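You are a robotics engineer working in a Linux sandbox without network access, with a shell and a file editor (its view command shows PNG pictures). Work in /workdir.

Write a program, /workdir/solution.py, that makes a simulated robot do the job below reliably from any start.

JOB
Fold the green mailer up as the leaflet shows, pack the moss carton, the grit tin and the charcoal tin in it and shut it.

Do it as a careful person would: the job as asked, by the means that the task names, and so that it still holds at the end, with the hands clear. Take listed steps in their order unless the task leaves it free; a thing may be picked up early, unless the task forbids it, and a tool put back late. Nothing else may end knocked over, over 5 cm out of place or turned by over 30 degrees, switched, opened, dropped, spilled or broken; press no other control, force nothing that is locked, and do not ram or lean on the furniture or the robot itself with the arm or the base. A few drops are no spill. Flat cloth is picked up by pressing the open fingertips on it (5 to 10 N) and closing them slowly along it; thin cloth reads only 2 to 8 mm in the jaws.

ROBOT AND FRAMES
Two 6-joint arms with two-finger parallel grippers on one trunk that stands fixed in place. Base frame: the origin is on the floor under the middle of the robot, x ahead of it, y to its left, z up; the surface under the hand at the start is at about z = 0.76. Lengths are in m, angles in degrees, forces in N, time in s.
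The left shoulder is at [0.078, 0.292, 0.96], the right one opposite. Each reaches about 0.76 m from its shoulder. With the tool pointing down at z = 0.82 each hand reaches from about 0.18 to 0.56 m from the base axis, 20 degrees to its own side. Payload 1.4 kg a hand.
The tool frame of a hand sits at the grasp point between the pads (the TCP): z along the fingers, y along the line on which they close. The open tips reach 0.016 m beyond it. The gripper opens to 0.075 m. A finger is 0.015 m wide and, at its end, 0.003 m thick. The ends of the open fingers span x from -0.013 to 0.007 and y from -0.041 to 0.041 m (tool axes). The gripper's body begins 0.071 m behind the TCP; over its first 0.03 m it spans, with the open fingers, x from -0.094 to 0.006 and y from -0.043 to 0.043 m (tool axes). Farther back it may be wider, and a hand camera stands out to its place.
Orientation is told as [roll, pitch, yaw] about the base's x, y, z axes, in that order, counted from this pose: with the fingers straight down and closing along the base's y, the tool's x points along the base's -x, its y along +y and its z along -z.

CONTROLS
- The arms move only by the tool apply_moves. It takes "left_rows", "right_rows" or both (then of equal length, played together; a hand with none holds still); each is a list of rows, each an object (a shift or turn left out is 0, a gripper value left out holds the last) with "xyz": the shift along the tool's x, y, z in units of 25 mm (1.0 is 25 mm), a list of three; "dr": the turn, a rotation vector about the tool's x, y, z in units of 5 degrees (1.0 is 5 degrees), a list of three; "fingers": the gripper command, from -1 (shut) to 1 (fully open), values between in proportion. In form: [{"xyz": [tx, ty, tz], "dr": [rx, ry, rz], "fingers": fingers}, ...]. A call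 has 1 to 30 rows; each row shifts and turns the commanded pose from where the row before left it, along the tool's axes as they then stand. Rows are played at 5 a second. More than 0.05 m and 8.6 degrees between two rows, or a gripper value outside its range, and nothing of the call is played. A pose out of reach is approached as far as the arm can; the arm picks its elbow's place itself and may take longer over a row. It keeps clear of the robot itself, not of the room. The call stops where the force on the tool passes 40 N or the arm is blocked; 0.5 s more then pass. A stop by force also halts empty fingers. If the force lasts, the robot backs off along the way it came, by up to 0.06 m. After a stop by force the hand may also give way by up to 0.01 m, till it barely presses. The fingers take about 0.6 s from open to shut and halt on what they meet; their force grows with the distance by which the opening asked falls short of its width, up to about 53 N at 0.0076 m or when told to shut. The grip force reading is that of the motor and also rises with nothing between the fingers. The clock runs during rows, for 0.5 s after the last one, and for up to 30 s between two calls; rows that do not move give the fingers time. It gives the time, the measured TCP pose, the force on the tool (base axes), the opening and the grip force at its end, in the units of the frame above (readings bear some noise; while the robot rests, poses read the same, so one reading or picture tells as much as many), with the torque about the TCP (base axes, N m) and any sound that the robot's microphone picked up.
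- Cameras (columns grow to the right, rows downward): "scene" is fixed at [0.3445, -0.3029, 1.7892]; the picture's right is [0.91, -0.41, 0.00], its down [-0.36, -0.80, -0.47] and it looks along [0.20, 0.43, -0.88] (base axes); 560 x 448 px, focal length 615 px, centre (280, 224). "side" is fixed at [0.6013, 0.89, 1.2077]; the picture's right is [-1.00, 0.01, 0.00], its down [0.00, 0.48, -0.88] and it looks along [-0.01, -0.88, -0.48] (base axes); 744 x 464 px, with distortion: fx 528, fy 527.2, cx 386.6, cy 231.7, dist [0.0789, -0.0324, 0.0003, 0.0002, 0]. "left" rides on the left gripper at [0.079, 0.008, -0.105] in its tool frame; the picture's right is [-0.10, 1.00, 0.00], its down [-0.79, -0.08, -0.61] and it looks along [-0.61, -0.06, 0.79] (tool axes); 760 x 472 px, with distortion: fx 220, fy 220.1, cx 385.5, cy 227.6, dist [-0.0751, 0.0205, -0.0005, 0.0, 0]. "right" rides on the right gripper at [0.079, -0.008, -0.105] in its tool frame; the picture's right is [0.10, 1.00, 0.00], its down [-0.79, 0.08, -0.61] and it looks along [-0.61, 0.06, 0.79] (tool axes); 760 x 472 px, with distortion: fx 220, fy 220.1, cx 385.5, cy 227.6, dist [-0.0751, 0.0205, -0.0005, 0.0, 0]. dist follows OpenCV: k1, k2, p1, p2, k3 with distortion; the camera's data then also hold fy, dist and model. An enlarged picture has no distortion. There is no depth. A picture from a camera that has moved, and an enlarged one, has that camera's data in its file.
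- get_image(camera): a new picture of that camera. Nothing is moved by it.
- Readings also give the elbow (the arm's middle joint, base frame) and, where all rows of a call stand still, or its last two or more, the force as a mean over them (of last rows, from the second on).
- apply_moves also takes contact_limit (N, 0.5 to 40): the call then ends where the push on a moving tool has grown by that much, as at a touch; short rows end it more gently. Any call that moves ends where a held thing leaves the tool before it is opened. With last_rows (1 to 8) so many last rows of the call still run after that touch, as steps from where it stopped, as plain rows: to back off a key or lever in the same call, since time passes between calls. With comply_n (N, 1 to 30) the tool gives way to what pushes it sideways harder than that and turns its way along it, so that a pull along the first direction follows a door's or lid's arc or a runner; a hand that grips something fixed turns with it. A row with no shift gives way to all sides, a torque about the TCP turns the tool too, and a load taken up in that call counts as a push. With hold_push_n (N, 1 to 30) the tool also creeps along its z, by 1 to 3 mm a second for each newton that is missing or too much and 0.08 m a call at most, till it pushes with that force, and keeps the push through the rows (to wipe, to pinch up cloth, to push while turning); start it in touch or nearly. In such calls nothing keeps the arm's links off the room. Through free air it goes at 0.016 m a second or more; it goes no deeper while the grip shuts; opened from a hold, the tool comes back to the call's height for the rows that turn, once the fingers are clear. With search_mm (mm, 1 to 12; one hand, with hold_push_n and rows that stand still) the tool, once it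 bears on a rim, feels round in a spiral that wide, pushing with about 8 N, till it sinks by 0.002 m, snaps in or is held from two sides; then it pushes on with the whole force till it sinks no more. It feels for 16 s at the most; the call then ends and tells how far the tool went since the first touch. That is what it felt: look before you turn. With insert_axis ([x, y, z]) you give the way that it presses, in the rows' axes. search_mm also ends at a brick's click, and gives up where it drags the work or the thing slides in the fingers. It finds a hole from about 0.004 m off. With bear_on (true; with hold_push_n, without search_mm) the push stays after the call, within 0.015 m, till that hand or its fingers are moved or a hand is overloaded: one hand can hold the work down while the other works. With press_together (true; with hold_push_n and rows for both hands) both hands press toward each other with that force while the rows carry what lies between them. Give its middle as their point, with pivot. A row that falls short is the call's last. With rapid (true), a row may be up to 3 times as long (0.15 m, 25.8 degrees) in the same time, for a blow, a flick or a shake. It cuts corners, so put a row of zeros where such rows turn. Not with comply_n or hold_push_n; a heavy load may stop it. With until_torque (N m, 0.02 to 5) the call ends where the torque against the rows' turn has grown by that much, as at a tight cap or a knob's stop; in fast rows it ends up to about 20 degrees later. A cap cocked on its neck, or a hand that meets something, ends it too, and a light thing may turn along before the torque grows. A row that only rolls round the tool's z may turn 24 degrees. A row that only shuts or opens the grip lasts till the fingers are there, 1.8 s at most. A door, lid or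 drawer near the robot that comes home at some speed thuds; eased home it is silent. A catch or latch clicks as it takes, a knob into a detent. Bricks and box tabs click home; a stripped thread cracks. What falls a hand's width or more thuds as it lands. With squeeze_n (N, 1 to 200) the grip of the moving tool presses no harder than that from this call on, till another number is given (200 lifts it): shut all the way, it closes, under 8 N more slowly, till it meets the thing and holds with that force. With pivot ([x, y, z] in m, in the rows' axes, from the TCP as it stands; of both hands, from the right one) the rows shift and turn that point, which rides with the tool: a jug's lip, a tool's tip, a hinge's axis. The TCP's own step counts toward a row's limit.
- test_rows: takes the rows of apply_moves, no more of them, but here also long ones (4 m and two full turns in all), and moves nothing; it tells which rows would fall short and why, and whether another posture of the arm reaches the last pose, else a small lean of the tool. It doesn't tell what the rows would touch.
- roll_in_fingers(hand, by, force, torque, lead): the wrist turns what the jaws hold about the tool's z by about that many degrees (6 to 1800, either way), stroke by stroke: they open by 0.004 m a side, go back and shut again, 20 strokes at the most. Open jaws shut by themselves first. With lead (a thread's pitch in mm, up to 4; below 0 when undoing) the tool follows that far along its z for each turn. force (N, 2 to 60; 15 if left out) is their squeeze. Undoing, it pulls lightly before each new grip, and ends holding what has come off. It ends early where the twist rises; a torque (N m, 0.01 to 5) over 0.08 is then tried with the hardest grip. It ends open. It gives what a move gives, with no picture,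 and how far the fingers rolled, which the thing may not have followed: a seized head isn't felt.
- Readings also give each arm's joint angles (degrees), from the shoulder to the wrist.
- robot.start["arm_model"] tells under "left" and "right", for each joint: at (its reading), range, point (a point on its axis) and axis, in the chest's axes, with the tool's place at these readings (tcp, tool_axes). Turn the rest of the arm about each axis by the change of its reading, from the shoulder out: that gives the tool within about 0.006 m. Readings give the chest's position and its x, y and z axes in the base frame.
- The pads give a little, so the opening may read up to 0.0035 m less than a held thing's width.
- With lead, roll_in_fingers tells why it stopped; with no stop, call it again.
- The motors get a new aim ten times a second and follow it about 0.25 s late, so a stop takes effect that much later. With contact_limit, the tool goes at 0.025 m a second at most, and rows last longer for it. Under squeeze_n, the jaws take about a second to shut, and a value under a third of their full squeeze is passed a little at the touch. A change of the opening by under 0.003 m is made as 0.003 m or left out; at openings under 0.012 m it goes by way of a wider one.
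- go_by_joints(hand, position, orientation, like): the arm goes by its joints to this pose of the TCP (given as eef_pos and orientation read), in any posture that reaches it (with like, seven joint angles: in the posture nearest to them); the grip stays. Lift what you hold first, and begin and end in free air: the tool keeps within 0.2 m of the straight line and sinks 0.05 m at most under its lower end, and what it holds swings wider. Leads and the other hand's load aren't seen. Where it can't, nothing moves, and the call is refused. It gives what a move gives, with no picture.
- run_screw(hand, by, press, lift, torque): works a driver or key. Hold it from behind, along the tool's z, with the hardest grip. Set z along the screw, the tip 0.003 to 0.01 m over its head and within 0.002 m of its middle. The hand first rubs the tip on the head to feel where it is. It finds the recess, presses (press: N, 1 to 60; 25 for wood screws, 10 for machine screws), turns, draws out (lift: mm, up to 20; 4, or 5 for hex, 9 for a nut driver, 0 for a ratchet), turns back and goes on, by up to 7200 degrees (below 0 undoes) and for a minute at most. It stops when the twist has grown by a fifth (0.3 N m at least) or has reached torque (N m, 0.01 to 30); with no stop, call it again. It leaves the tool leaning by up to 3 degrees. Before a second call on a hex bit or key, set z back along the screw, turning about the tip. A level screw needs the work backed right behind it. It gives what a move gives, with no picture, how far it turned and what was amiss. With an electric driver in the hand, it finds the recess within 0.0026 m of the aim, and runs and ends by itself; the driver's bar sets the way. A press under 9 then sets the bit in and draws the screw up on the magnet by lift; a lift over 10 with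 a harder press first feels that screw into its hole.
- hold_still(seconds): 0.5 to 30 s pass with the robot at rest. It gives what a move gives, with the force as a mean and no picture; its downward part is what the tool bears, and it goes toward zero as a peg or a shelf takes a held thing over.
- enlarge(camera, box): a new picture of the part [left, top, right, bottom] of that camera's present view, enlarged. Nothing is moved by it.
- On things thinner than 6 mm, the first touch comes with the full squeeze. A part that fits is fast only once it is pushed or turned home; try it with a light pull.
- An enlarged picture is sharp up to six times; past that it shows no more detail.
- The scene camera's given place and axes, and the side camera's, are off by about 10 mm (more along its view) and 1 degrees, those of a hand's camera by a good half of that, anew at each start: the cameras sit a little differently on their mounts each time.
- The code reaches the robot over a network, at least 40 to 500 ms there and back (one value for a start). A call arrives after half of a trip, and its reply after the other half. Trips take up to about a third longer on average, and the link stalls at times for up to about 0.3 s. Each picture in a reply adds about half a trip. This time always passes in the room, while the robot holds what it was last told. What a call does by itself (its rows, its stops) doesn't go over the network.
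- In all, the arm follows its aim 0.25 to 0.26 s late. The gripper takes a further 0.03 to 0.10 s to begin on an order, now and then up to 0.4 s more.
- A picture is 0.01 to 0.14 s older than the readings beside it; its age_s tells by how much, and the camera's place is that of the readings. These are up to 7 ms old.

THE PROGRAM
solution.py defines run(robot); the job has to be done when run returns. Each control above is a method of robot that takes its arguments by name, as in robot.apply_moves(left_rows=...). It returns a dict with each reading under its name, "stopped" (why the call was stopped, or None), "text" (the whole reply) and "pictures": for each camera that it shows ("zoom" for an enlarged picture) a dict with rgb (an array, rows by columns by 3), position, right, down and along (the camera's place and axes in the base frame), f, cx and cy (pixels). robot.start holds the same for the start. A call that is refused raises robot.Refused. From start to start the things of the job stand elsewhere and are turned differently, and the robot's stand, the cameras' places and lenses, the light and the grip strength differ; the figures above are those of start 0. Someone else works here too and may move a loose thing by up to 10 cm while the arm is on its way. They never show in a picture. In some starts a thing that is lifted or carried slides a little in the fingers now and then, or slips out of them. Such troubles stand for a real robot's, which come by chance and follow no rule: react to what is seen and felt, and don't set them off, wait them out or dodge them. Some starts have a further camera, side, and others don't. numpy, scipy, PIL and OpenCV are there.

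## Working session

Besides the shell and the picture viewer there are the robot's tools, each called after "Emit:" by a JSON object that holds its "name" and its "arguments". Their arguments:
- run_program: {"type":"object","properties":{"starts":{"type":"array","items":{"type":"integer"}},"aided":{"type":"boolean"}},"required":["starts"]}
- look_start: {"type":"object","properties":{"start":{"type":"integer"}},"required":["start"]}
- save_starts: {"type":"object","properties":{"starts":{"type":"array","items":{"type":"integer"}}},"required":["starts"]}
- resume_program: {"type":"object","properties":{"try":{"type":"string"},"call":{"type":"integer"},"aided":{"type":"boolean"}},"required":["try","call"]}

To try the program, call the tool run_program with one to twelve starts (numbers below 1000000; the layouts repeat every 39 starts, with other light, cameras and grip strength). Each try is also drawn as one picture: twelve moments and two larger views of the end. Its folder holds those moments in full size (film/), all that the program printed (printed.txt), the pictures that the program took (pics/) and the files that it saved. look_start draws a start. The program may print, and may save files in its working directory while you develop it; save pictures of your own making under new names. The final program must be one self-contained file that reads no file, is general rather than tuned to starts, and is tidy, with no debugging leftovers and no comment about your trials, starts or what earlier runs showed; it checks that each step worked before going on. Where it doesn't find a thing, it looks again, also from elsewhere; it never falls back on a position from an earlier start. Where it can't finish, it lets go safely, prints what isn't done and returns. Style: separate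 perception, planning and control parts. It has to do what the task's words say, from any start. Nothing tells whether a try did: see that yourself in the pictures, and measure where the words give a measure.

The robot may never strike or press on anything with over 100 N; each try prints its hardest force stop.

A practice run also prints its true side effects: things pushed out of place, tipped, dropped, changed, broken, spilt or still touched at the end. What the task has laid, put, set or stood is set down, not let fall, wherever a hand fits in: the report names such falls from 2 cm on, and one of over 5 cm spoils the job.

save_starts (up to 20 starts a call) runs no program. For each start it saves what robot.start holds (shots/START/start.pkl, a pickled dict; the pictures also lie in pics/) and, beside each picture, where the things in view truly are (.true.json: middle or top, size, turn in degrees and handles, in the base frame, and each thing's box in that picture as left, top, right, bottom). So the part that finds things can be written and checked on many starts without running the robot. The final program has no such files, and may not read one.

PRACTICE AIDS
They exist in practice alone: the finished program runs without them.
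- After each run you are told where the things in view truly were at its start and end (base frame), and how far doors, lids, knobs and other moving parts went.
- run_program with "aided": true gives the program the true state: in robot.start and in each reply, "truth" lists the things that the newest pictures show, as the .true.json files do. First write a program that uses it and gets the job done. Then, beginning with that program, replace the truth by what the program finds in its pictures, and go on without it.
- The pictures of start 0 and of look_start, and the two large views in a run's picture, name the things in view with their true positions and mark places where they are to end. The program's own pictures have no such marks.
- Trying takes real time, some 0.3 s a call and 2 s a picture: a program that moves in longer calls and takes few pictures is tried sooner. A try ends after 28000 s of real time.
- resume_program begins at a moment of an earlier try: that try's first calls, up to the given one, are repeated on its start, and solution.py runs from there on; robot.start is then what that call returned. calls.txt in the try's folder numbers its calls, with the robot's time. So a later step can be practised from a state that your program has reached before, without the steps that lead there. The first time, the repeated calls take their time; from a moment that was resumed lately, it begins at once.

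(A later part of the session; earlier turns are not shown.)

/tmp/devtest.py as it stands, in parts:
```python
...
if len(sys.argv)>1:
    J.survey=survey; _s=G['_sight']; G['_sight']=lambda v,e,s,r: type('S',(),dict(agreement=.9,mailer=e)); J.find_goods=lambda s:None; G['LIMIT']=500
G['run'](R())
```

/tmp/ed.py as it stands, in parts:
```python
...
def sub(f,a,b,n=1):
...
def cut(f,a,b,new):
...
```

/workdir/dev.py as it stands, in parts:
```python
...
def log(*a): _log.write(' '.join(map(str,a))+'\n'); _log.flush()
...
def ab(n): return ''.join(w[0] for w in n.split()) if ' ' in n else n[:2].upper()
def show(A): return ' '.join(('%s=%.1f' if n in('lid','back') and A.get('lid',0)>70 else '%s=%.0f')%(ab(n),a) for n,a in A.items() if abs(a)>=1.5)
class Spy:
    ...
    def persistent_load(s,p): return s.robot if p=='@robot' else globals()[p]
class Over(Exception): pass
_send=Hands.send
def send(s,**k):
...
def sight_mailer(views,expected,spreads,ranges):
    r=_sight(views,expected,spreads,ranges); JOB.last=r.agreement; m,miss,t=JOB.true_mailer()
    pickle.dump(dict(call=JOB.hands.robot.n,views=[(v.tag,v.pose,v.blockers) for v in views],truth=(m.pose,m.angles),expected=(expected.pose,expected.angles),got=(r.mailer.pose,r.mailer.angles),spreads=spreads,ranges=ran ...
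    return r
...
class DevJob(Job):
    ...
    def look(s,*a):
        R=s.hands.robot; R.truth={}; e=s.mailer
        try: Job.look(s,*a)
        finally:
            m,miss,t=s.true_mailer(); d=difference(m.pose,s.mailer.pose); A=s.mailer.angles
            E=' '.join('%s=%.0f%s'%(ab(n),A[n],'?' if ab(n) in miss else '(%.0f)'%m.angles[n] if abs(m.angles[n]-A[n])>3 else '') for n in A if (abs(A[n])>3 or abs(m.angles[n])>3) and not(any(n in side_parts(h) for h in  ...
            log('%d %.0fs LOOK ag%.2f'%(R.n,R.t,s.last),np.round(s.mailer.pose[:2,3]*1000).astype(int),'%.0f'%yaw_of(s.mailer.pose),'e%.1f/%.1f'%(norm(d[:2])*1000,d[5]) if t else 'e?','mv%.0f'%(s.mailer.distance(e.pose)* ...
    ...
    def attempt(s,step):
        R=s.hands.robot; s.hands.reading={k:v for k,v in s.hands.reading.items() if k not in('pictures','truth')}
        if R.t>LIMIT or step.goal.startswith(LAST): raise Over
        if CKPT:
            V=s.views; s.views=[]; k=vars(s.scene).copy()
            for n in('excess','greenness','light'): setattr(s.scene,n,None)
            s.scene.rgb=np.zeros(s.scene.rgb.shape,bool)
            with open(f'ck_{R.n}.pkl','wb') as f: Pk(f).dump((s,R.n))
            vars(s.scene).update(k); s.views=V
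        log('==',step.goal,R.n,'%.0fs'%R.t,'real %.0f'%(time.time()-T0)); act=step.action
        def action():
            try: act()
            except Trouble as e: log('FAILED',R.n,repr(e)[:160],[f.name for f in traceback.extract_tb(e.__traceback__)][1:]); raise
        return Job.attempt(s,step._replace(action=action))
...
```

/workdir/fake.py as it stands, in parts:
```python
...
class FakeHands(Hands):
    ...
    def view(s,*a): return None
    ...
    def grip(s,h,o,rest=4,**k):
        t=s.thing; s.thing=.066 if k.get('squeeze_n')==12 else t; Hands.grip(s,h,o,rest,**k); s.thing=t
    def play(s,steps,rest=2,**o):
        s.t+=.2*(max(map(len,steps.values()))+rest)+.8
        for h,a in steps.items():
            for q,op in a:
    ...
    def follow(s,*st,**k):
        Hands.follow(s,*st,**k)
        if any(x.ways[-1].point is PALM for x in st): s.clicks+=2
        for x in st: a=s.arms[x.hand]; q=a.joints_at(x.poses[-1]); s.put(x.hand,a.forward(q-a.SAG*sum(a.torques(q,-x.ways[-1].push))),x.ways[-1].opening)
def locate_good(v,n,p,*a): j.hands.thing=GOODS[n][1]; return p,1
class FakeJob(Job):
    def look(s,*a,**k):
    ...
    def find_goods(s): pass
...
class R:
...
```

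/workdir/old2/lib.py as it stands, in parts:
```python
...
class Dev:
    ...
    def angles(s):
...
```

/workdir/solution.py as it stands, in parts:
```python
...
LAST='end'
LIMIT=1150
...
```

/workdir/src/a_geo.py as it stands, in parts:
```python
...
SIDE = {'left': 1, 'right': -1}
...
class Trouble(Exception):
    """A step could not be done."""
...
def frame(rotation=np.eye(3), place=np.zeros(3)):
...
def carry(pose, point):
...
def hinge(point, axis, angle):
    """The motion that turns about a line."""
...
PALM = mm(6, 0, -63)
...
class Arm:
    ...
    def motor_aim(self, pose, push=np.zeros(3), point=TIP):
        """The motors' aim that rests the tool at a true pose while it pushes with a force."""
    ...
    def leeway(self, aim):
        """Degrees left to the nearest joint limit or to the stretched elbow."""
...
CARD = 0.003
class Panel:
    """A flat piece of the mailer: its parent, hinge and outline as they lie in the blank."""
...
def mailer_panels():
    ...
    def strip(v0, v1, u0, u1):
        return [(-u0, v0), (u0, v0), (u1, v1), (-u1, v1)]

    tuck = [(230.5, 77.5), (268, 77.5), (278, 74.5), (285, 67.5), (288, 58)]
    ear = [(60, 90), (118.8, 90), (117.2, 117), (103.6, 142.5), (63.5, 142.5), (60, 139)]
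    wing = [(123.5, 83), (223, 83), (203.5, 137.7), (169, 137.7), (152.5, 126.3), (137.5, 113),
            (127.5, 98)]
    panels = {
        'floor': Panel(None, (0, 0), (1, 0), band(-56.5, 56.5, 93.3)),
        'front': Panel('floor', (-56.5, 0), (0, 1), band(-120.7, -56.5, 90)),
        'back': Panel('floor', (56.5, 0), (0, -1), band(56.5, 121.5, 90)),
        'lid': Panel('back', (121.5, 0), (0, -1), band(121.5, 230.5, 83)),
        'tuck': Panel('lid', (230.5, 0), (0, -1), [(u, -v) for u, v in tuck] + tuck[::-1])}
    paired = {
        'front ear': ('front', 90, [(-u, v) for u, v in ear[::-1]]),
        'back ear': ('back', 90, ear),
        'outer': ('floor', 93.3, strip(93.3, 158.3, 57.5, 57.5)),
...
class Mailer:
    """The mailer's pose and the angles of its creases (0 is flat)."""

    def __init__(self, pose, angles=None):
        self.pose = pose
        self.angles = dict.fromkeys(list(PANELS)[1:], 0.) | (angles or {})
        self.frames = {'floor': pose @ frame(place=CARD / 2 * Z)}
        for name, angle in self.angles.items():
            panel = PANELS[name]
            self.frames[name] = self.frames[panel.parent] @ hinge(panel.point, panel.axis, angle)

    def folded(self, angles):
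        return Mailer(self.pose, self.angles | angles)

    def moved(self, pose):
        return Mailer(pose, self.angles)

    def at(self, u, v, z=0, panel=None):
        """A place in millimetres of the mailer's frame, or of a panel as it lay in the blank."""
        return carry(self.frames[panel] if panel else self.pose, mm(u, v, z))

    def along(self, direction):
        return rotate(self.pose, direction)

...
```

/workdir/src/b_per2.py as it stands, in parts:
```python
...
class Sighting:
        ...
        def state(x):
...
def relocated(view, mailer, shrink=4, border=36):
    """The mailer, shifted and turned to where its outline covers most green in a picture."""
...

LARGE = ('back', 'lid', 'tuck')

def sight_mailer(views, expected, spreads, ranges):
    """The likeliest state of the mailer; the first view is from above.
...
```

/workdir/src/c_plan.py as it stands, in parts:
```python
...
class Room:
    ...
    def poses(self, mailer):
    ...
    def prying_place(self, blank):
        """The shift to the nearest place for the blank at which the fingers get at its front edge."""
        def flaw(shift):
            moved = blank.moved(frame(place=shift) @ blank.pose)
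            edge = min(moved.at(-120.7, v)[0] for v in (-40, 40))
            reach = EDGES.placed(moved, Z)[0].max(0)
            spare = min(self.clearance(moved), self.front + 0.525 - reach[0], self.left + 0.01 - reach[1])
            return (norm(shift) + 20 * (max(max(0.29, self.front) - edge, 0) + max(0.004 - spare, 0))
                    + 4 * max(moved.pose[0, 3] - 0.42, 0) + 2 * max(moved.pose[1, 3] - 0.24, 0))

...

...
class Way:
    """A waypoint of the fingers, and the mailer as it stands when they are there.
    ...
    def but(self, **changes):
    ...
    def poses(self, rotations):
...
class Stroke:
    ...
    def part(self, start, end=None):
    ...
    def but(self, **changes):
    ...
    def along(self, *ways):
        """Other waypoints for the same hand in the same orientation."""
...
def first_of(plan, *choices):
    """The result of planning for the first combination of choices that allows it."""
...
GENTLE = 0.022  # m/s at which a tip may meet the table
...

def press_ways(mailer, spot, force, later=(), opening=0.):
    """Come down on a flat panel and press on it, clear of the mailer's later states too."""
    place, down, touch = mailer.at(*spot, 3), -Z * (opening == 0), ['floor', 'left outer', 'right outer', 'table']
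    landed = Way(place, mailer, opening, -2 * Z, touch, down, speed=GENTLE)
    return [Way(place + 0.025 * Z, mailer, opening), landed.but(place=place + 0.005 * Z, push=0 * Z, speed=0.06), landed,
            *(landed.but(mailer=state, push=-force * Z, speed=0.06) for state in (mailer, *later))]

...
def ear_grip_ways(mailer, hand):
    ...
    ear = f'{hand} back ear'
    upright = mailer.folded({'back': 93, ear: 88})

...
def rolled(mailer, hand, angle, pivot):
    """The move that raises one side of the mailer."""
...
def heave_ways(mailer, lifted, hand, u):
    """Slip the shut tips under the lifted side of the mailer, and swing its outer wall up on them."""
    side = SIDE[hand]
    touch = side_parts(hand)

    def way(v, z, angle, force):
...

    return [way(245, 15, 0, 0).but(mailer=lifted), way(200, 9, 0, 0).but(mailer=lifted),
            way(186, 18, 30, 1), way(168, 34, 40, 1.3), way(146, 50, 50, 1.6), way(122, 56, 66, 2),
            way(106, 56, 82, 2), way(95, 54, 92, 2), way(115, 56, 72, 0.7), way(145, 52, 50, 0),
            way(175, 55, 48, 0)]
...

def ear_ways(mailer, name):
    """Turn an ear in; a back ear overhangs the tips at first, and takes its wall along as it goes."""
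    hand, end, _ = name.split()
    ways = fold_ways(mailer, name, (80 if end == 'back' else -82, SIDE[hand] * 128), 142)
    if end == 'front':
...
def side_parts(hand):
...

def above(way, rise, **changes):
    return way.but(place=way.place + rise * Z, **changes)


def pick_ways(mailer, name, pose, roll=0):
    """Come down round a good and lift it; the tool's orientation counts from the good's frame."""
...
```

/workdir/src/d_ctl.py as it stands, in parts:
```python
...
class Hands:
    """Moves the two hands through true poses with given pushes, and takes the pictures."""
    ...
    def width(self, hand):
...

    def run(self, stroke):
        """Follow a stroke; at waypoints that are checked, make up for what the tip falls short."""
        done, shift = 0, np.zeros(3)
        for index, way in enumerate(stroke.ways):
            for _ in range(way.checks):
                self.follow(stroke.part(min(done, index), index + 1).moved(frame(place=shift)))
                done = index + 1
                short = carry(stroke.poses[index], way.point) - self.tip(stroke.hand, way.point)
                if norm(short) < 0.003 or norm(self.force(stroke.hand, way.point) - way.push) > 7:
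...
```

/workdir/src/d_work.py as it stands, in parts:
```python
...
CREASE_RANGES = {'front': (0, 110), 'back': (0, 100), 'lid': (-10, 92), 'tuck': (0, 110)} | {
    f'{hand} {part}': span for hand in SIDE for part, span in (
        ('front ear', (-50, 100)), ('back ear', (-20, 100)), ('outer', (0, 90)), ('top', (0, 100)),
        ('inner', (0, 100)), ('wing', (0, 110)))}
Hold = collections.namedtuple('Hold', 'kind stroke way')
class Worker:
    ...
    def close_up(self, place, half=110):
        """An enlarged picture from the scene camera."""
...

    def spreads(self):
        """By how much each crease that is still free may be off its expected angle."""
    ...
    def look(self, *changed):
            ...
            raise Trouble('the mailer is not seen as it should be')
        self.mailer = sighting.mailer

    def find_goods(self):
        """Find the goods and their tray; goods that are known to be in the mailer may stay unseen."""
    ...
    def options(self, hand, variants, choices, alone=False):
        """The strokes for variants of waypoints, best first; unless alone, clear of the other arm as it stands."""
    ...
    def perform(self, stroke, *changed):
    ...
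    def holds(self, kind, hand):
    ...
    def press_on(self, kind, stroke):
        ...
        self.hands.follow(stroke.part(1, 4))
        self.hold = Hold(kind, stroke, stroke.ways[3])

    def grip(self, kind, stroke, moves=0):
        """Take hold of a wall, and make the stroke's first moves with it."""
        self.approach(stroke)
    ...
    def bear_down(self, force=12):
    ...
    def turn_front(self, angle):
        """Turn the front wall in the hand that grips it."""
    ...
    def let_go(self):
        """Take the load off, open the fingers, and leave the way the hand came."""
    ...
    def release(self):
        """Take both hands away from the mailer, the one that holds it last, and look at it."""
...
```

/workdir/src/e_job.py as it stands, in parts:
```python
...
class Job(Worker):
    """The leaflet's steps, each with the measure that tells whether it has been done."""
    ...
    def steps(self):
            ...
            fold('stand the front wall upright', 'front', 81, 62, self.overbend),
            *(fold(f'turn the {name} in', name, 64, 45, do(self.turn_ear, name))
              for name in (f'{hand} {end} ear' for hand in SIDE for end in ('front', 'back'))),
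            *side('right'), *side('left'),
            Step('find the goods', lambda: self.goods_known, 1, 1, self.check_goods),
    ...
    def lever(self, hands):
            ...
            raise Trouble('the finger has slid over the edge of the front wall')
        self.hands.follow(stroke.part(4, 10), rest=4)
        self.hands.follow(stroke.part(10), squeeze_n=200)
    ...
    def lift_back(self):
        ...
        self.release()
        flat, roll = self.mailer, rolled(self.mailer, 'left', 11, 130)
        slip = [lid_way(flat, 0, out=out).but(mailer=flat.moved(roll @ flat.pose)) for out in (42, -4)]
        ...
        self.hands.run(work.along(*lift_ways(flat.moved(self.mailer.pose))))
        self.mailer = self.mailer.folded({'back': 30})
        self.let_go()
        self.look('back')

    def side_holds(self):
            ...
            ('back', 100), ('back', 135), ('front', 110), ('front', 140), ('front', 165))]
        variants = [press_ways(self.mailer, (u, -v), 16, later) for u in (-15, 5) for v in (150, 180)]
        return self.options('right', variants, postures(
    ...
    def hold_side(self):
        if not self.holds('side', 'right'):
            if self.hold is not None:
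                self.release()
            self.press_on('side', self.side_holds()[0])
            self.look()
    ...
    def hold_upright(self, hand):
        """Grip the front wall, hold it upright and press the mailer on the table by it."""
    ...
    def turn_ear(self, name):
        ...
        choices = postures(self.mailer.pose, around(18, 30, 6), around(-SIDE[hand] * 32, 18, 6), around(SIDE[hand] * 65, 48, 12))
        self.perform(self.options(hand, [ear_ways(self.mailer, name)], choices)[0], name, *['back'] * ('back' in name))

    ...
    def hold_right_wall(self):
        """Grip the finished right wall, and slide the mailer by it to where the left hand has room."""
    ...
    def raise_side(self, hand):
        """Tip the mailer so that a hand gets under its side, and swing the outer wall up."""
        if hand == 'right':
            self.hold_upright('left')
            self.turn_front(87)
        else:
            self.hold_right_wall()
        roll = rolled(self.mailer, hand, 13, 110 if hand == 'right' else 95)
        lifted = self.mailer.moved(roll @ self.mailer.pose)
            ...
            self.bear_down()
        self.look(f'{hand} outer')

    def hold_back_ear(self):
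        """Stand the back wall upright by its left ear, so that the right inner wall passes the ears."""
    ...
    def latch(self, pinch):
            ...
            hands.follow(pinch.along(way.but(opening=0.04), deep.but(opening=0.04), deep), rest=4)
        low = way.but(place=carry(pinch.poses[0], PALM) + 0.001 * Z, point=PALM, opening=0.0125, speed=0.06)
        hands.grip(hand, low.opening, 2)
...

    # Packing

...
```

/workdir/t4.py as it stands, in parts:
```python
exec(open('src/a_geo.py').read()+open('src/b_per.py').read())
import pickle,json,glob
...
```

```bash
cd /workdir; cp -r src src_064; cat > a_.py <<'E'
from ed import *
A='src/a_geo.py'; B='src/b_per2.py'; C='src/c_plan.py'; D='src/d_ctl.py'; W='src/d_work.py'; J='src/e_job.py'
# tipping
sub(A,"'floor': Panel(None, (0, 0), (1, 0), band","'floor': Panel(None, (56.5, 0), (0, 1), band")
sub(A,'''    """The mailer's pose and the angles of its creases (0 is flat)."""''','''    """The mailer's pose and the angles of its creases (0 is flat); the floor's angle is how far it has tipped back."""''')
sub(A,'''        self.angles = dict.fromkeys(list(PANELS)[1:], 0.) | (angles or {})
        self.frames = {'floor': pose @ frame(place=CARD / 2 * Z)}
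        for name, angle in self.angles.items():
            panel = PANELS[name]
            self.frames[name] = self.frames[panel.parent] @ hinge(panel.point, panel.axis, angle)
''','''        self.angles = dict.fromkeys(PANELS, 0.) | (angles or {})
        self.frames, lying = {}, pose @ frame(place=CARD / 2 * Z)
        for name, panel in PANELS.items():
            self.frames[name] = self.frames.get(panel.parent, lying) @ hinge(panel.point, panel.axis, self.angles[name])

    @property
    def level(self):
        return self.folded({'floor': 0})
''')
sub(B,"LARGE = ('back', 'lid', 'tuck')","LARGE = ('floor', 'back', 'lid', 'tuck')")
cut(W,'    def spreads(self):','    def find_goods(self):','''    def spreads(self, guess):
        """By how much each crease that is still free may be off its angle in a guessed state."""
        fixed = [name for hand in self.latched for name in side_parts(hand)] + ['floor'] * (guess.angles['floor'] == 0)
        spreads = {name: 4 if name in ('floor', 'back', 'lid') else 6 if name in self.worked else 2.5
                   for name in PANELS if name not in fixed}
        return spreads | ({'front': 2, 'back': 2} if self.latched else {})

    def guesses(self, expected, changed):
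        """The expected state, and others that it may be mistaken for: tipped back on the lid, or bent higher up."""
        level = expected.level
        tips = (12, 24) if self.hold is None and 'back' in self.worked and level.angles['back'] < 40 else ()
        tops = [name for name in changed if name.endswith('top') and level.angles[name] < 25]
        return [level, *(level.folded({'floor': tip, 'back': tip}) for tip in tips),
                *(level.folded({name: 55}) for name in tops)]

    def look(self, *changed):
        """Fit the mailer's state to new pictures; the named creases may be at any angle."""
        self.worked.update(changed)

        def fit(guess, names):
            spreads = self.spreads(guess)
            return sight_mailer(self.views, guess, spreads, {
                name: span for name, span in CREASE_RANGES.items() if name in names and spreads.get(name, 0) > 2})

        def sight(expected, names):
            return max((fit(guess, names) for guess in self.guesses(expected, names)), key=lambda result: result.score)

        self.views = [self.close_up(self.mailer.at(40, 0, 60)), *map(self.hands.view, SIDE)]
        sighting = sight(self.mailer, changed)
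        if sighting.agreement < 0.55:
            moved = self.mailer if self.hold else relocated(self.hands.view('scene'), self.mailer, 2, 60)
            self.views[0] = self.close_up(moved.at(40, 0, 60))
            sighting = max(sighting, sight(moved, self.worked), key=lambda result: result.agreement)
        if sighting.agreement < 0.35:
            raise Trouble('the mailer is not seen as it should be')
        self.mailer, self.agreement = sighting.mailer, sighting.agreement

''')
sub(W,"self.mailer, self.agreement = sighting.mailer, sighting.agreement","self.mailer = sighting.mailer\n        return sighting.agreement")
sub(W,"('front ear', (-50, 100)), ('back ear', (-20, 100))","('front ear', (-50, 110)), ('back ear', (-20, 110))")
sub(W,'''        self.hold = Hold(kind, stroke, stroke.ways[3])

    def grip(''','''        self.hold = Hold(kind, stroke, stroke.ways[3])
        self.mailer = self.mailer.level

    def grip(''')
sub(C,'''def press_ways(mailer, spot, force, later=(), opening=0.):
    """Come down on a flat panel and press on it, clear of the mailer's later states too."""
    place, down, touch = mailer.at(*spot, 3), -Z * (opening == 0), ['floor', 'left outer', 'right outer', 'table']
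    landed = Way(place, mailer, opening, -2 * Z, touch, down, speed=GENTLE)
    return [Way(place + 0.025 * Z, mailer, opening), landed.but(place=place + 0.005 * Z, push=0 * Z, speed=0.06), landed,
            *(landed.but(mailer=state, push=-force * Z, speed=0.06) for state in (mailer, *later))]''',
'''def press_ways(mailer, spot, force, later=(), height=0.025):
    """Come down on a flat panel and press on it, clear of the mailer's later states too."""
    place, touch = mailer.at(*spot, 3), ['floor', 'left outer', 'right outer', 'table']
    landed = Way(place, mailer.level, 0, -2 * Z, touch, -Z, speed=GENTLE)
    return [Way(place + height * Z, mailer.level), above(landed, 0.005, push=0 * Z, speed=0.06), landed,
            *(landed.but(mailer=state.level, push=-force * Z, speed=0.06) for state in (mailer, *later))]''')
sub(C,'''def above(way, rise, **changes):
    return way.but(place=way.place + rise * Z, **changes)


''','')
sub(C,'def press_ways(','''def above(way, rise, **changes):
    return way.but(place=way.place + rise * Z, **changes)


def press_ways(''')
sub(J,"press_ways(self.mailer, (u, -v), 16, later) for","press_ways(self.mailer, (u, -v), 16, later, 0.06) for")
sub(J,"flat, roll = self.mailer, rolled(","flat, roll = self.mailer.level, rolled(")
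sub(J,"""        self.mailer = self.mailer.folded({'back': 30})
        self.let_go()
        self.look('back')
""","""        self.mailer = self.mailer.folded({'back': 30})
        self.look('back')
""")
sub(J,'''            if self.hold is not None:
                self.release()
            self.press_on('side',''','''            if self.hold is not None:
                self.let_go() if self.holds('floor', 'right') else self.release()
            self.press_on('side',''')
# lever, reach
sub(J,"self.hands.follow(stroke.part(4, 10), rest=4)","self.hands.follow(stroke.part(4, 10), rest=4, squeeze_n=8)")
sub(C,'''            edge = min(moved.at(-120.7, v)[0] for v in (-40, 40))
''','''            near, far = sorted(moved.at(-120.7, v)[0] for v in (-45, 45))
            on_brink = min(self.front + 0.014 - near, max(far + 0.008 - self.front, self.front - 0.045 - near))
''')
sub(C,"20 * (max(max(0.29, self.front) - edge, 0) + max(0.004 - spare, 0))","20 * (max(0.287 - near, on_brink, 0) + max(0.004 - spare, 0))")
sub(C,'''at which the fingers get at its front edge."""''','''at which its front edge is on the table or well over its brink."""''')
sub(D,'''        done, shift = 0, np.zeros(3)
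        for index, way in enumerate(stroke.ways):
            for _ in range(way.checks):
                self.follow(stroke.part(min(done, index), index + 1).moved(frame(place=shift)))
''','''        done, shift = 0, np.zeros(3)
        for index, way in enumerate(stroke.ways):
            for _ in range(way.checks):
                parts = [stroke.part(min(done, index), index + 1).moved(frame(place=share * shift)) for share in (1, 0.5, 0)]
                self.follow(next(filter(self.reaches, parts), parts[-1]))
''')
sub(D,'''    def run(self, stroke):''','''    def reaches(self, stroke):
        arm = self.arms[stroke.hand]
        return all(arm.leeway(arm.motor_aim(pose, way.push, way.point)) > 1 for pose, way in zip(stroke.poses, stroke.ways))

    def run(self, stroke):''')
# ears
sub(C,"SIDE[hand] * 128), 142)","SIDE[hand] * 128), peak, dwell=3)")
sub(C,"def ear_ways(mailer, name):","def ear_ways(mailer, name, peak):")
sub(J,"""        self.perform(self.options(hand, [ear_ways(self.mailer, name)], choices)[0], name, *['back'] * ('back' in name))""",
"""        work = first_of(lambda peak: self.options(hand, [ear_ways(self.mailer, name, peak)], choices), (158, 150, 142))[0]
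        self.perform(work, name, *['back'] * ('back' in name))""")
sub(J,"name, 64, 45, do(self.turn_ear, name))","name, 78, 45, do(self.turn_ear, name))")
sub(J,"for end in ('front', 'back'))),\n            *side","for end in ('back', 'front'))),\n            *side")
sub(C,"upright = mailer.folded({'back': 93, ear: 88})","upright = mailer.folded({'back': 93, ear: max(mailer.angles[ear], 88)})")
# heave
sub(C,'''    return [way(245, 15, 0, 0).but(mailer=lifted), way(200, 9, 0, 0).but(mailer=lifted),
            way(186, 18, 30, 1), way(168, 34, 40, 1.3), way(146, 50, 50, 1.6), way(122, 56, 66, 2),
            way(106, 56, 82, 2),''','''    rise = [(186, 18, 30, 1), (168, 34, 40, 1.3), (146, 50, 50, 1.6), (122, 56, 66, 2)]
    if mailer.angles[touch[1]] > 25:
        rise = [(148, 8, 12, 0), (145, 21, 26, 3), (137, 34, 42, 3), (122, 49, 64, 2)]
    return [way(245, 15, 0, 0).but(mailer=lifted), way(200, 9, 0, 0).but(mailer=lifted), *(way(*stage) for stage in rise),
            way(106, 56, 82, 2),''')
sub(C,'''and swing its outer wall up on them."""''','''and swing its outer wall up on them.

    Where the upper crease has given way already, they push on the outer wall itself.
    """''')
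sub(J,"self.turn_front(87)","self.turn_front(84)")
sub(J,"        self.look(f'{hand} outer')","        self.look(f'{hand} outer', f'{hand} top')")
# latch
cut(J,"        low = way.but(place=carry(pinch.poses[0], PALM)","    # Packing",'''        low = way.but(place=carry(pinch.poses[0], PALM) + 0.001 * Z, point=PALM, speed=0.06)
        loose = low.but(opening=0.0125)
        for squeeze, force in ((6, 20), (4, 23), (9, 24), (6, 24)):
            if not 0.007 < hands.width(hand) < 0.0115:
                break
            hands.follow(pinch.along(low.but(push=-6 * Z, speed=0.04), low.but(push=-force * Z)), rest=4, squeeze_n=squeeze)
            if hands.clicks < before + 2:
                hands.follow(pinch.along(loose.but(push=-force * Z), loose.but(push=-25 * Z)), rest=4)
            hands.follow(pinch.along(loose.but(speed=0.12)), rest=0, squeeze_n=200)
            if hands.clicks >= before + 2:
                break
            hands.follow(pinch.along(low), rest=4)
        hands.follow(pinch.along(low.but(opening=0.016), way.but(opening=0.03)))
        return hands.clicks - before

''')
sub(J,'''        if hand == 'right':
            self.hold_upright('left')
        else:
            self.hold_right_wall()
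            self.bear_down()
        ears =''','''        if hand == 'left':
            self.hold_right_wall()
            self.bear_down()
        elif self.mailer.angles['right top'] + self.mailer.angles['right inner'] < 90:
            self.hold_upright('left')
        else:
            self.release()
            self.hold_back_ear()
            self.look()
        ears =''')
sub(J,'''        if hand == 'right':
            self.let_go()
            self.look()
            self.hold_back_ear()''','''        if self.holds('upright', 'left'):
            self.let_go()
            self.look()
            self.hold_back_ear()''')
# dev
sub('dev.py',"('%s=%.1f' if n in('lid','back') and A.get('lid',0)>70 else '%s=%.0f')","('%s=%.1f' if n in('lid','back') and A.get('lid',0)>70 or n[-3:] in('ter','top','ner') and A.get(n.split()[0]+' inner',0)>85 else '%s=%.0f')")
sub('dev.py',"try: Job.look(s,*a)","try: s.last=0; s.last=Job.look(s,*a)")
sub('dev.py',"JOB.last=r.agreement; ","")
sub('dev.py',"if R.t>LIMIT or step.goal.startswith(LAST): raise Over","if R.t>LIMIT or step.goal.startswith(LAST) or len(FAILS)>3 or DONE.count(step.goal)>3: raise Over\n        DONE.append(step.goal)")
sub('dev.py',"except Trouble as e: log('FAILED'","except Trouble as e: FAILS.append(e); log('FAILED'")
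sub('dev.py',"class Over(Exception): pass","class Over(Exception): pass\nFAILS=[]; DONE=[]")
sub('fake.py',"t=s.thing; s.thing=.066 if k.get('squeeze_n')==12 else t;","t=s.thing; s.thing=.066 if k.get('squeeze_n')==12 else t;")
sub('fake.py',"        Hands.follow(s,*st,**k)\n","        t=s.thing\n        if any(x.ways[-1].mailer is not None and x.ways[-1].mailer.angles[x.hand+' inner']==90 and x.hand+' inner' in x.ways[-1].touch for x in st): s.thing=.0087\n        Hands.follow(s,*st,**k)\n")
sub('fake.py',"-x.ways[-1].push))),x.ways[-1].opening)\n","-x.ways[-1].push))),x.ways[-1].opening)\n        s.thing=t\n")
E
python3 a_.py; export OMP_NUM_THREADS=1; (python3 fake.py 0,9 -e > o1.txt 2>&1 & python3 fake.py 15,20 -e > o2.txt 2>&1; wait); cat o1.txt o2.txt | cut -c1-250
```

```text
0 [431. 105.] 659s ll-4 lriw-5 lliw-5 pct-7/16s
9 [410.  10.] 649s lriw-5 lliw-5 pct-5/10s blw-5
15 [396. 110.] 691s lriw-5 lliw-5 pct* pct-5
20 [410.  -0.] 691s lriw-5 lliw-5 pmc* pgt* pct-5Traceback (most recent call last):
  File "/workdir/a_.py", line 21, in <module>
    cut(W,'    def spreads(self):','    def find_goods(self):','''    def spreads(self, guess):
    ~~~^^^^^^^^^^^^^^^^^^^^^^^^^^^^^^^^^^^^^^^^^^^^^^^^^^^^^^^^^^^^^^^^^^^^^^^^^^^^^^^^^^^^^^^^
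            """By how much each crease that is still free may be off its angle in a guessed state."""
            ^^^^^^^^^^^^^^^^^^^^^^^^^^^^^^^^^^^^^^^^^^^^^^^^^^^^^^^^^^^^^^^^^^^^^^^^^^^^^^^^^^^^^^^^^
    ...<34 lines>...
    
    
    ''')
    ^^^^
  File "/workdir/ed.py", line 6, in cut
    f='/workdir/'+(f if f in('dev.py','fake.py') else 'src/'+f); s=open(f).read(); i=s.index(a); j=s.index(b,i+1) if b else len(s); open(f,'w').write(s[:i]+new+s[j:])
                                                                   ~~~~^^^
FileNotFoundError: [Errno 2] No such file or directory: '/workdir/src/src/d_work.py'
```

```bash
cd /workdir; cat ed.py; cp src_064/*.py src/; sed -i "s#^A='src/a_geo.py'.*#A='a_geo.py'; B='b_per2.py'; C='c_plan.py'; D='d_ctl.py'; W='d_work.py'; J='e_job.py'#" a_.py; python3 a_.py && { export OMP_NUM_THREADS=1; (python3 fake.py 0,9 -e > o1.txt 2>&1 & python3 fake.py 15,20 -e > o2.txt 2>&1; wait); cat o1.txt o2.txt | cut -c1-250; }
```

```text
import sys
def sub(f,a,b,n=1):
    f='/workdir/'+(f if '/' in f or f in('dev.py','fake.py') else 'src/'+f); s=open(f).read()
    assert s.count(a)>=1,('missing',a[:70]); assert n==0 or s.count(a)==n,('count',s.count(a),a[:70]); open(f,'w').write(s.replace(a,b))
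def cut(f,a,b,new):
    f='/workdir/'+(f if f in('dev.py','fake.py') else 'src/'+f); s=open(f).read(); i=s.index(a); j=s.index(b,i+1) if b else len(s); open(f,'w').write(s[:i]+new+s[j:])
0 [431. 105.] 676s ll-4 lriw-5 lliw-5 pct-7/16s
9 [410.  10.] 671s lriw-5 lliw-5 pct-5/8s blw-5
15 [396. 110.] 699s lriw-5 lliw-5 pct* pct-5
20 [410.  -0.] 696s lriw-5 lliw-5 pmc* pgt* pct-5
```

```bash
cd /workdir; export OMP_NUM_THREADS=1; (python3 fake.py 20 -v -ulock > o1.txt 2>&1 & python3 fake.py 0 -v -ulock > o2.txt 2>&1; wait); sed -n '/turn the left back/,$p' o1.txt | tr '\n' ' ' | sed 's/  */ /g'; echo; cat o2.txt | tr '\n' ' '| sed 's/  */ /g'; ./mk end 1200; mkdir -p /tmp/devtest; cd /tmp/devtest; rm -f *; python3 /tmp/devtest.py x; grep -v "KEY\|TXT" log.txt | tail -8 | cut -c1-200
```

```text
turn the left back ear in r [-60. -45. 37.] [0, 32, 90] m 10.6 l [ 85. 128. 15.] [36, -26, 101] m -1.4 turn the left front ear in l [-58. 128. 27.] [0, -38, 65] m 1.5 turn the right back ear in l [-56. 45. 37.] [0, -32, -90] m 12.6 r [ 85. -128. 15.] [48, 32, -77] m -0.7 turn the right front ear in r [ -58. -128. 27.] [6, 44, -53] m 1.6 raise the right side wall r [ 0. -200. 9.] [10, 55, -15] m 7.6 20 [410. 120.] 306s FAILED 
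find the mailer and the goods raise the front wall l [0. 0. 8.] [0, 0, 0] m 16.8 l [-51. 28. 8.] [3, 0, -90] m 11.3 l [12. 20. 8.] [-16, -26, -4] m 10.0 r [-129. -50. 2.] [25, 20, 90] m 0.0 set the mailer where both hands reach it r [-67. -30. 36.] [0, 25, 90] m 13.5 lift the lid r [-63. -30. 37.] [0, 25, 90] m 12.3 l [240. 46. 9.] [25, -46, -30] m -3.5 raise the back wall r [ -15. -150. 8.] [10, 30, 0] m 3.2 l [225. 50. 77.] [25, -46, 0] m 8.0 stand the front wall upright l [-67. 25. 52.] [8, -13, 19] m 1.2 turn the left back ear in r [-60. -45. 37.] [0, 32, 90] m 10.6 l [ 85. 128. 15.] [48, -32, 77] m -0.7 turn the left front ear in l [-58. 128. 27.] [6, -44, 53] m 1.6 turn the right back ear in l [-56. 45. 37.] [0, -32, -90] m 12.6 r [ 85. -128. 15.] [48, 32, -77] m -0.7 turn the right front ear in r [ -58. -128. 27.] [6, 44, -53] m 1.6 raise the right side wall r [ -10. -200. 9.] [20, 50, 0] m 3.2 0 [431. 225.] 323s ll-4 FAILED     sighting = sight(self.mailer, changed)
  File "/workdir/solution.py", line 2051, in sight
    return max((fit(guess, names) for guess in self.guesses(expected, names)), key=lambda result: result.score)
  File "/workdir/solution.py", line 2051, in <lambda>
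    return max((fit(guess, names) for guess in self.guesses(expected, names)), key=lambda result: result.score)
                                                                                                  ^^^^^^^^^^^^
AttributeError: type object 'S' has no attribute 'score'
```

```bash
cd /workdir; grep -n "class S" /tmp/devtest.py; sed -i 's/class S: *agreement/class S: score=1; agreement/; s/class S: *mailer/class S: score=1; mailer/' /tmp/devtest.py; cd /tmp/devtest; rm -f *; python3 /tmp/devtest.py x; grep -v "KEY\|TXT" log.txt | tail -4 | cut -c1-200; cd /workdir
```

```text
    return max((fit(guess, names) for guess in self.guesses(expected, names)), key=lambda result: result.score)
                                                                                                  ^^^^^^^^^^^^
AttributeError: type object 'S' has no attribute 'score'
```

```bash
grep -n "agreement" /tmp/devtest.py; sed -i "s/agreement=/score=1,agreement=/" /tmp/devtest.py; cd /tmp/devtest; rm -f *; python3 /tmp/devtest.py x; grep -v "KEY\|TXT" log.txt | tail -4 | cut -c1-200
```

```text
24:    J.survey=survey; _s=G['_sight']; G['_sight']=lambda v,e,s,r: type('S',(),dict(agreement=.9,mailer=e)); J.find_goods=lambda s:None; G['LIMIT']=500
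   76 ease l [-140   42  -24] err [-0.1 -0.  -0. ] P [ 0. -0. -0.] op 2.5 
81 99s LOOK ag0.90 [420 115] -18 e50.0/0.0 mv0  
85 102s LOOK ag0.90 [420 115] -18 e50.0/0.0 mv0  
OVER 85 102s real 5
```

Emit:
{"name": "run_program", "arguments": {"starts": [0,1,4,7,11,15,20,6,12,19], "aided": true}}

```text
start 0: the program ran to its end; ended at 696 s after 388 calls; force stops 1, the hardest at 40 N; side effects: refill right side is still touched; refill right inner is still touched; picture: runs/065_start0/film.png
truly, at the start (base frame, m): green mailer middle [0.494, 0.217, 0.721], turned -90.0 degrees; moss carton middle [0.596, -0.098, 0.736], turned 83.0 degrees; green mailer inside top [0.498, 0.217, 0.723], turned -90.0 degrees; grit tin middle [0.514, -0.091, 0.735], turned 91.0 degrees; charcoal tin middle [0.678, -0.104, 0.736], turned 90.0 degrees; plant guide card middle [0.374, -0.631, 0.829], turned -158.0 degrees; clip jar lid middle [0.324, -0.715, 0.879], turned to 220.0 degrees (shut 0.0, open 220.0); paper napkin middle [0.355, -0.658, 0.76], its own corners [[0.435, -0.569, 0.76], [0.265, -0.578, 0.76], [0.274, -0.747, 0.76], [0.444, -0.739, 0.76]], 100% lying open; long tweezers middle [0.422, -0.729, 0.884], turned -159.0 degrees; clip jar middle [0.41, -0.718, 0.843], turned 88.0 degrees; planting stick middle [0.433, -0.729, 0.879], turned -158.0 degrees; crumpled paper towel middle [0.392, -0.727, 0.849], turned -168.0 degrees; clip jar clip middle [0.479, -0.72, 0.882], turned to 150.0 degrees (shut 0.0, open 150.0); plastic beaker middle [0.229, -0.694, 0.801], turned 180.0 degrees; green mailer front wall middle [0.405, 0.217, 0.721], turned to 0.0 degrees (shut 90.0, open 0.0); marble pebble middle [0.169, -0.703, 0.768],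 turned 7.0 degrees
truly, at the end (base frame, m): green mailer middle [0.243, -0.287, 0.969], turned -80.0 degrees; moss carton middle [0.596, -0.098, 0.736], turned 83.0 degrees; green mailer inside top [0.247, -0.287, 0.967], turned -80.0 degrees; grit tin middle [0.514, -0.091, 0.735], turned 91.0 degrees; charcoal tin middle [0.678, -0.104, 0.736], turned 90.0 degrees; green mailer right back ear middle [0.306, -0.358, 1.009], turned to 89.2 degrees (shut 90.0, open 0.0); green mailer right outer wall middle [0.277, -0.357, 1.031], turned to 88.5 degrees (shut 90.0, open 0.0); green mailer right inner wall middle [0.278, -0.337, 1.027], turned to 94.3 degrees (shut 90.0, open 0.0); green mailer right wall top middle [0.297, -0.34, 1.053], turned to 61.8 degrees (shut 90.0, open 0.0); green mailer right front ear middle [0.25, -0.348, 1.05], turned to 89.4 degrees (shut 90.0, open 0.0); green mailer right lid wing middle [0.389, -0.341, 1.05], turned to -1.1 degrees (shut 90.0, open 0.0); green mailer back wall middle [0.31, -0.281, 0.955], turned to 82.1 degrees (shut 90.0, open 0.0); green mailer front wall middle [0.215, -0.265, 1.026], turned to 84.9 degrees (shut 90.0, open 0.0); green mailer lid middle [0.371, -0.246, 1.006], turned to -0.9 degrees (shut 90.0, open 0.0); green mailer left back ear middle [0.277, -0.195, 0.932], turned to 85.2 degrees (shut 90.0, open 0.0); green mailer left front ear middle [0.221, -0.188, 0.974], turned to 92.0 degrees (shut 90.0, open 0.0)
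truly, parts that move: clip jar lid turns from 0 (shut) to 220 (open) degrees: 220 at the start, 220 to 220 on the way, 220 at the end; clip jar clip turns from 0 (shut) to 150 (open) degrees: 150 at the start, 150 to 150 on the way, 150 at the end; green mailer front wall turns from 90 (shut) to 0 (open) degrees: 0 at the start, 0 to 142.6 on the way, 84.9 at the end; green mailer left front ear turns from 90 (shut) to 0 (open) degrees: -0 at the start, -13 to 159.9 on the way, 92 at the end; green mailer left wall top turns from 90 (shut) to 0 (open) degrees: 0 at the start, -0.1 to 1.7 on the way, 1 at the end; green mailer left outer wall turns from 90 (shut) to 0 (open) degrees: -0 at the start, -0 to 10.2 on the way, 0 at the end; green mailer left inner wall turns from 90 (shut) to 0 (open) degrees: 0 at the start, -0.1 to 0 on the way, -0.1 at the end; green mailer left back ear turns from 90 (shut) to 0 (open) degrees: 0 at the start, -0.7 to 149.4 on the way, 85.2 at the end

start 1: the program ran to its end; ended at 718 s after 441 calls; force stops 0; side effects: none; picture: runs/065_start1/film.png
truly, at the start (base frame, m): green mailer middle [0.292, 0.037, 0.721], turned -120.0 degrees; moss carton middle [0.368, -0.283, 0.736], turned 94.0 degrees; green mailer inside top [0.296, 0.035, 0.723], turned -120.0 degrees; grit tin middle [0.287, -0.293, 0.735], turned 102.0 degrees; charcoal tin middle [0.45, -0.274, 0.736], turned 101.0 degrees; green mailer front wall middle [0.216, 0.081, 0.721], turned to 0.0 degrees (shut 90.0, open 0.0); goods tray middle [0.368, -0.283, 0.725], turned 97.0 degrees; green mailer right outer wall middle [0.229, -0.072, 0.721], turned to -0.0 degrees (shut 90.0, open 0.0); green mailer back wall middle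 [0.37, -0.008, 0.721], turned to -0.0 degrees (shut 90.0, open 0.0); green mailer right front ear middle [0.159, -0.019, 0.721], turned to -0.0 degrees (shut 90.0, open 0.0); green mailer right back ear middle [0.311, -0.106, 0.721], turned to 0.0 degrees (shut 90.0, open 0.0); green mailer right wall top middle [0.212, -0.103, 0.721], turned to -0.0 degrees (shut 90.0, open 0.0); green mailer left outer wall middle [0.355, 0.146, 0.721], turned to -0.0 degrees (shut 90.0, open 0.0); green mailer left front ear middle [0.274, 0.18, 0.721], turned to -0.0 degrees (shut 90.0, open 0.0); green mailer left back ear middle [0.426, 0.093, 0.721], turned to 0.0 degrees (shut 90.0, open 0.0); green mailer right inner wall middle [0.194, -0.134, 0.721], turned to 0.0 degrees (shut 90.0, open 0.0)
truly, at the end (base frame, m): green mailer middle [0.411, 0.076, 0.721], turned -73.0 degrees; moss carton middle [0.368, -0.283, 0.736], turned 94.0 degrees; green mailer inside top [0.415, 0.078, 0.723], turned -73.0 degrees; grit tin middle [0.287, -0.293, 0.735], turned 102.0 degrees; charcoal tin middle [0.45, -0.274, 0.736], turned 101.0 degrees; green mailer left lid wing middle [0.459, 0.202, 0.839], turned to 0.0 degrees (shut 90.0, open 0.0); goods tray middle [0.368, -0.283, 0.725], turned 97.0 degrees; green mailer left inner wall middle [0.353, 0.265, 0.722], turned to 0.6 degrees (shut 90.0, open 0.0); green mailer left wall top middle [0.364, 0.231, 0.722], turned to 0.9 degrees (shut 90.0, open 0.0); green mailer left front ear middle [0.352, 0.151, 0.755], turned to 91.6 degrees (shut 90.0, open 0.0); green mailer left back ear middle [0.422, 0.175, 0.758], turned to 87.0 degrees (shut 90.0, open 0.0); green mailer tuck flap middle [0.507, 0.106, 0.92], turned to 0.2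 degrees (shut 90.0, open 0.0); green mailer left outer wall middle [0.374, 0.197, 0.722], turned to 0.0 degrees (shut 90.0, open 0.0); green mailer lid middle [0.49, 0.101, 0.839], turned to 1.0 degrees (shut 90.0, open 0.0); green mailer front wall middle [0.354, 0.059, 0.754], turned to 84.4 degrees (shut 90.0, open 0.0); green mailer right wall top middle [0.45, -0.051, 0.776], turned to 40.4 degrees (shut 90.0, open 0.0)
truly, parts that move: green mailer front wall turns from 90 (shut) to 0 (open) degrees: 0 at the start, 0 to 141.3 on the way, 84.4 at the end; green mailer right outer wall turns from 90 (shut) to 0 (open) degrees: -0 at the start, -0.1 to 90.4 on the way, 52.4 at the end; green mailer back wall turns from 90 (shut) to 0 (open) degrees: -0 at the start, -0.3 to 92.4 on the way, 76.8 at the end; green mailer right front ear turns from 90 (shut) to 0 (open) degrees: -0 at the start, -10.2 to 159.2 on the way, 84.5 at the end; green mailer right back ear turns from 90 (shut) to 0 (open) degrees: 0 at the start, -0.1 to 156.9 on the way, 89.3 at the end; green mailer right wall top turns from 90 (shut) to 0 (open) degrees: -0 at the start, -0.1 to 71.3 on the way, 40.4 at the end; green mailer left outer wall turns from 90 (shut) to 0 (open) degrees: -0 at the start, -0 to 10 on the way, 0 at the end; green mailer left front ear turns from 90 (shut) to 0 (open) degrees: -0 at the start, -10.2 to 158.6 on the way, 91.6 at the end

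start 4: the program ran to its end; ended at 892 s after 415 calls; force stops 0; side effects: none; picture: runs/065_start4/film.png
truly, at the start (base frame, m): green mailer middle [0.412, 0.052, 0.721], turned -61.0 degrees; moss carton middle [0.441, -0.302, 0.736], turned 109.0 degrees; green mailer inside top [0.415, 0.054, 0.723], turned -61.0 degrees; grit tin middle [0.365, -0.333, 0.735], turned 117.0 degrees; charcoal tin middle [0.517, -0.271, 0.736], turned 116.0 degrees; green mailer front wall middle [0.334, 0.009, 0.721], turned to 0.0 degrees (shut 90.0, open 0.0); goods tray middle [0.441, -0.302, 0.725], turned 112.0 degrees; green mailer left front ear middle [0.279, 0.11, 0.721], turned to -0.0 degrees (shut 90.0, open 0.0); green mailer right front ear middle [0.391, -0.091, 0.721], turned to -0.0 degrees (shut 90.0, open 0.0); green mailer left outer wall middle [0.351, 0.162, 0.721], turned to -0.0 degrees (shut 90.0, open 0.0); green mailer right inner wall middle [0.508, -0.121, 0.721], turned to 0.0 degrees (shut 90.0, open 0.0); green mailer left wall top middle [0.333, 0.193, 0.721], turned to 0.0 degrees (shut 90.0, open 0.0); green mailer right wall top middle [0.49, -0.09, 0.721], turned to 0.0 degrees (shut 90.0, open 0.0); green mailer right outer wall middle [0.473, -0.058, 0.721], turned to -0.0 degrees (shut 90.0, open 0.0); green mailer left inner wall middle [0.316, 0.224, 0.721], turned to 0.0 degrees (shut 90.0, open 0.0); green mailer back wall middle [0.49, 0.095, 0.721], turned to -0.0 degrees (shut 90.0, open 0.0)
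truly, at the end (base frame, m): green mailer middle [0.408, 0.077, 0.721], turned -84.0 degrees; moss carton middle [0.441, -0.302, 0.736], turned 109.0 degrees; green mailer inside top [0.412, 0.077, 0.723], turned -84.0 degrees; grit tin middle [0.365, -0.333, 0.735], turned 117.0 degrees; charcoal tin middle [0.517, -0.271, 0.736], turned 116.0 degrees; green mailer left lid wing middle [0.479, 0.19, 0.839], turned to 0.0 degrees (shut 90.0, open 0.0); green mailer left inner wall middle [0.389, 0.273, 0.723], turned to 0.6 degrees (shut 90.0, open 0.0); goods tray middle [0.441, -0.302, 0.725], turned 112.0 degrees; green mailer left wall top middle [0.392, 0.238, 0.722], turned to 0.9 degrees (shut 90.0, open 0.0); green mailer left front ear middle [0.365, 0.162, 0.755], turned to 90.8 degrees (shut 90.0, open 0.0); green mailer left outer wall middle [0.396, 0.202, 0.722], turned to 0.6 degrees (shut 90.0, open 0.0); green mailer left back ear middle [0.438, 0.17, 0.757], turned to 89.4 degrees (shut 90.0, open 0.0); green mailer tuck flap middle [0.505, 0.086, 0.921], turned to 0.6 degrees (shut 90.0, open 0.0); green mailer lid middle [0.489, 0.085, 0.839], turned to 1.3 degrees (shut 90.0, open 0.0); green mailer front wall middle [0.349, 0.071, 0.754], turned to 84.3 degrees (shut 90.0, open 0.0); green mailer right wall top middle [0.421, -0.056, 0.776], turned to 41.5 degrees (shut 90.0, open 0.0)
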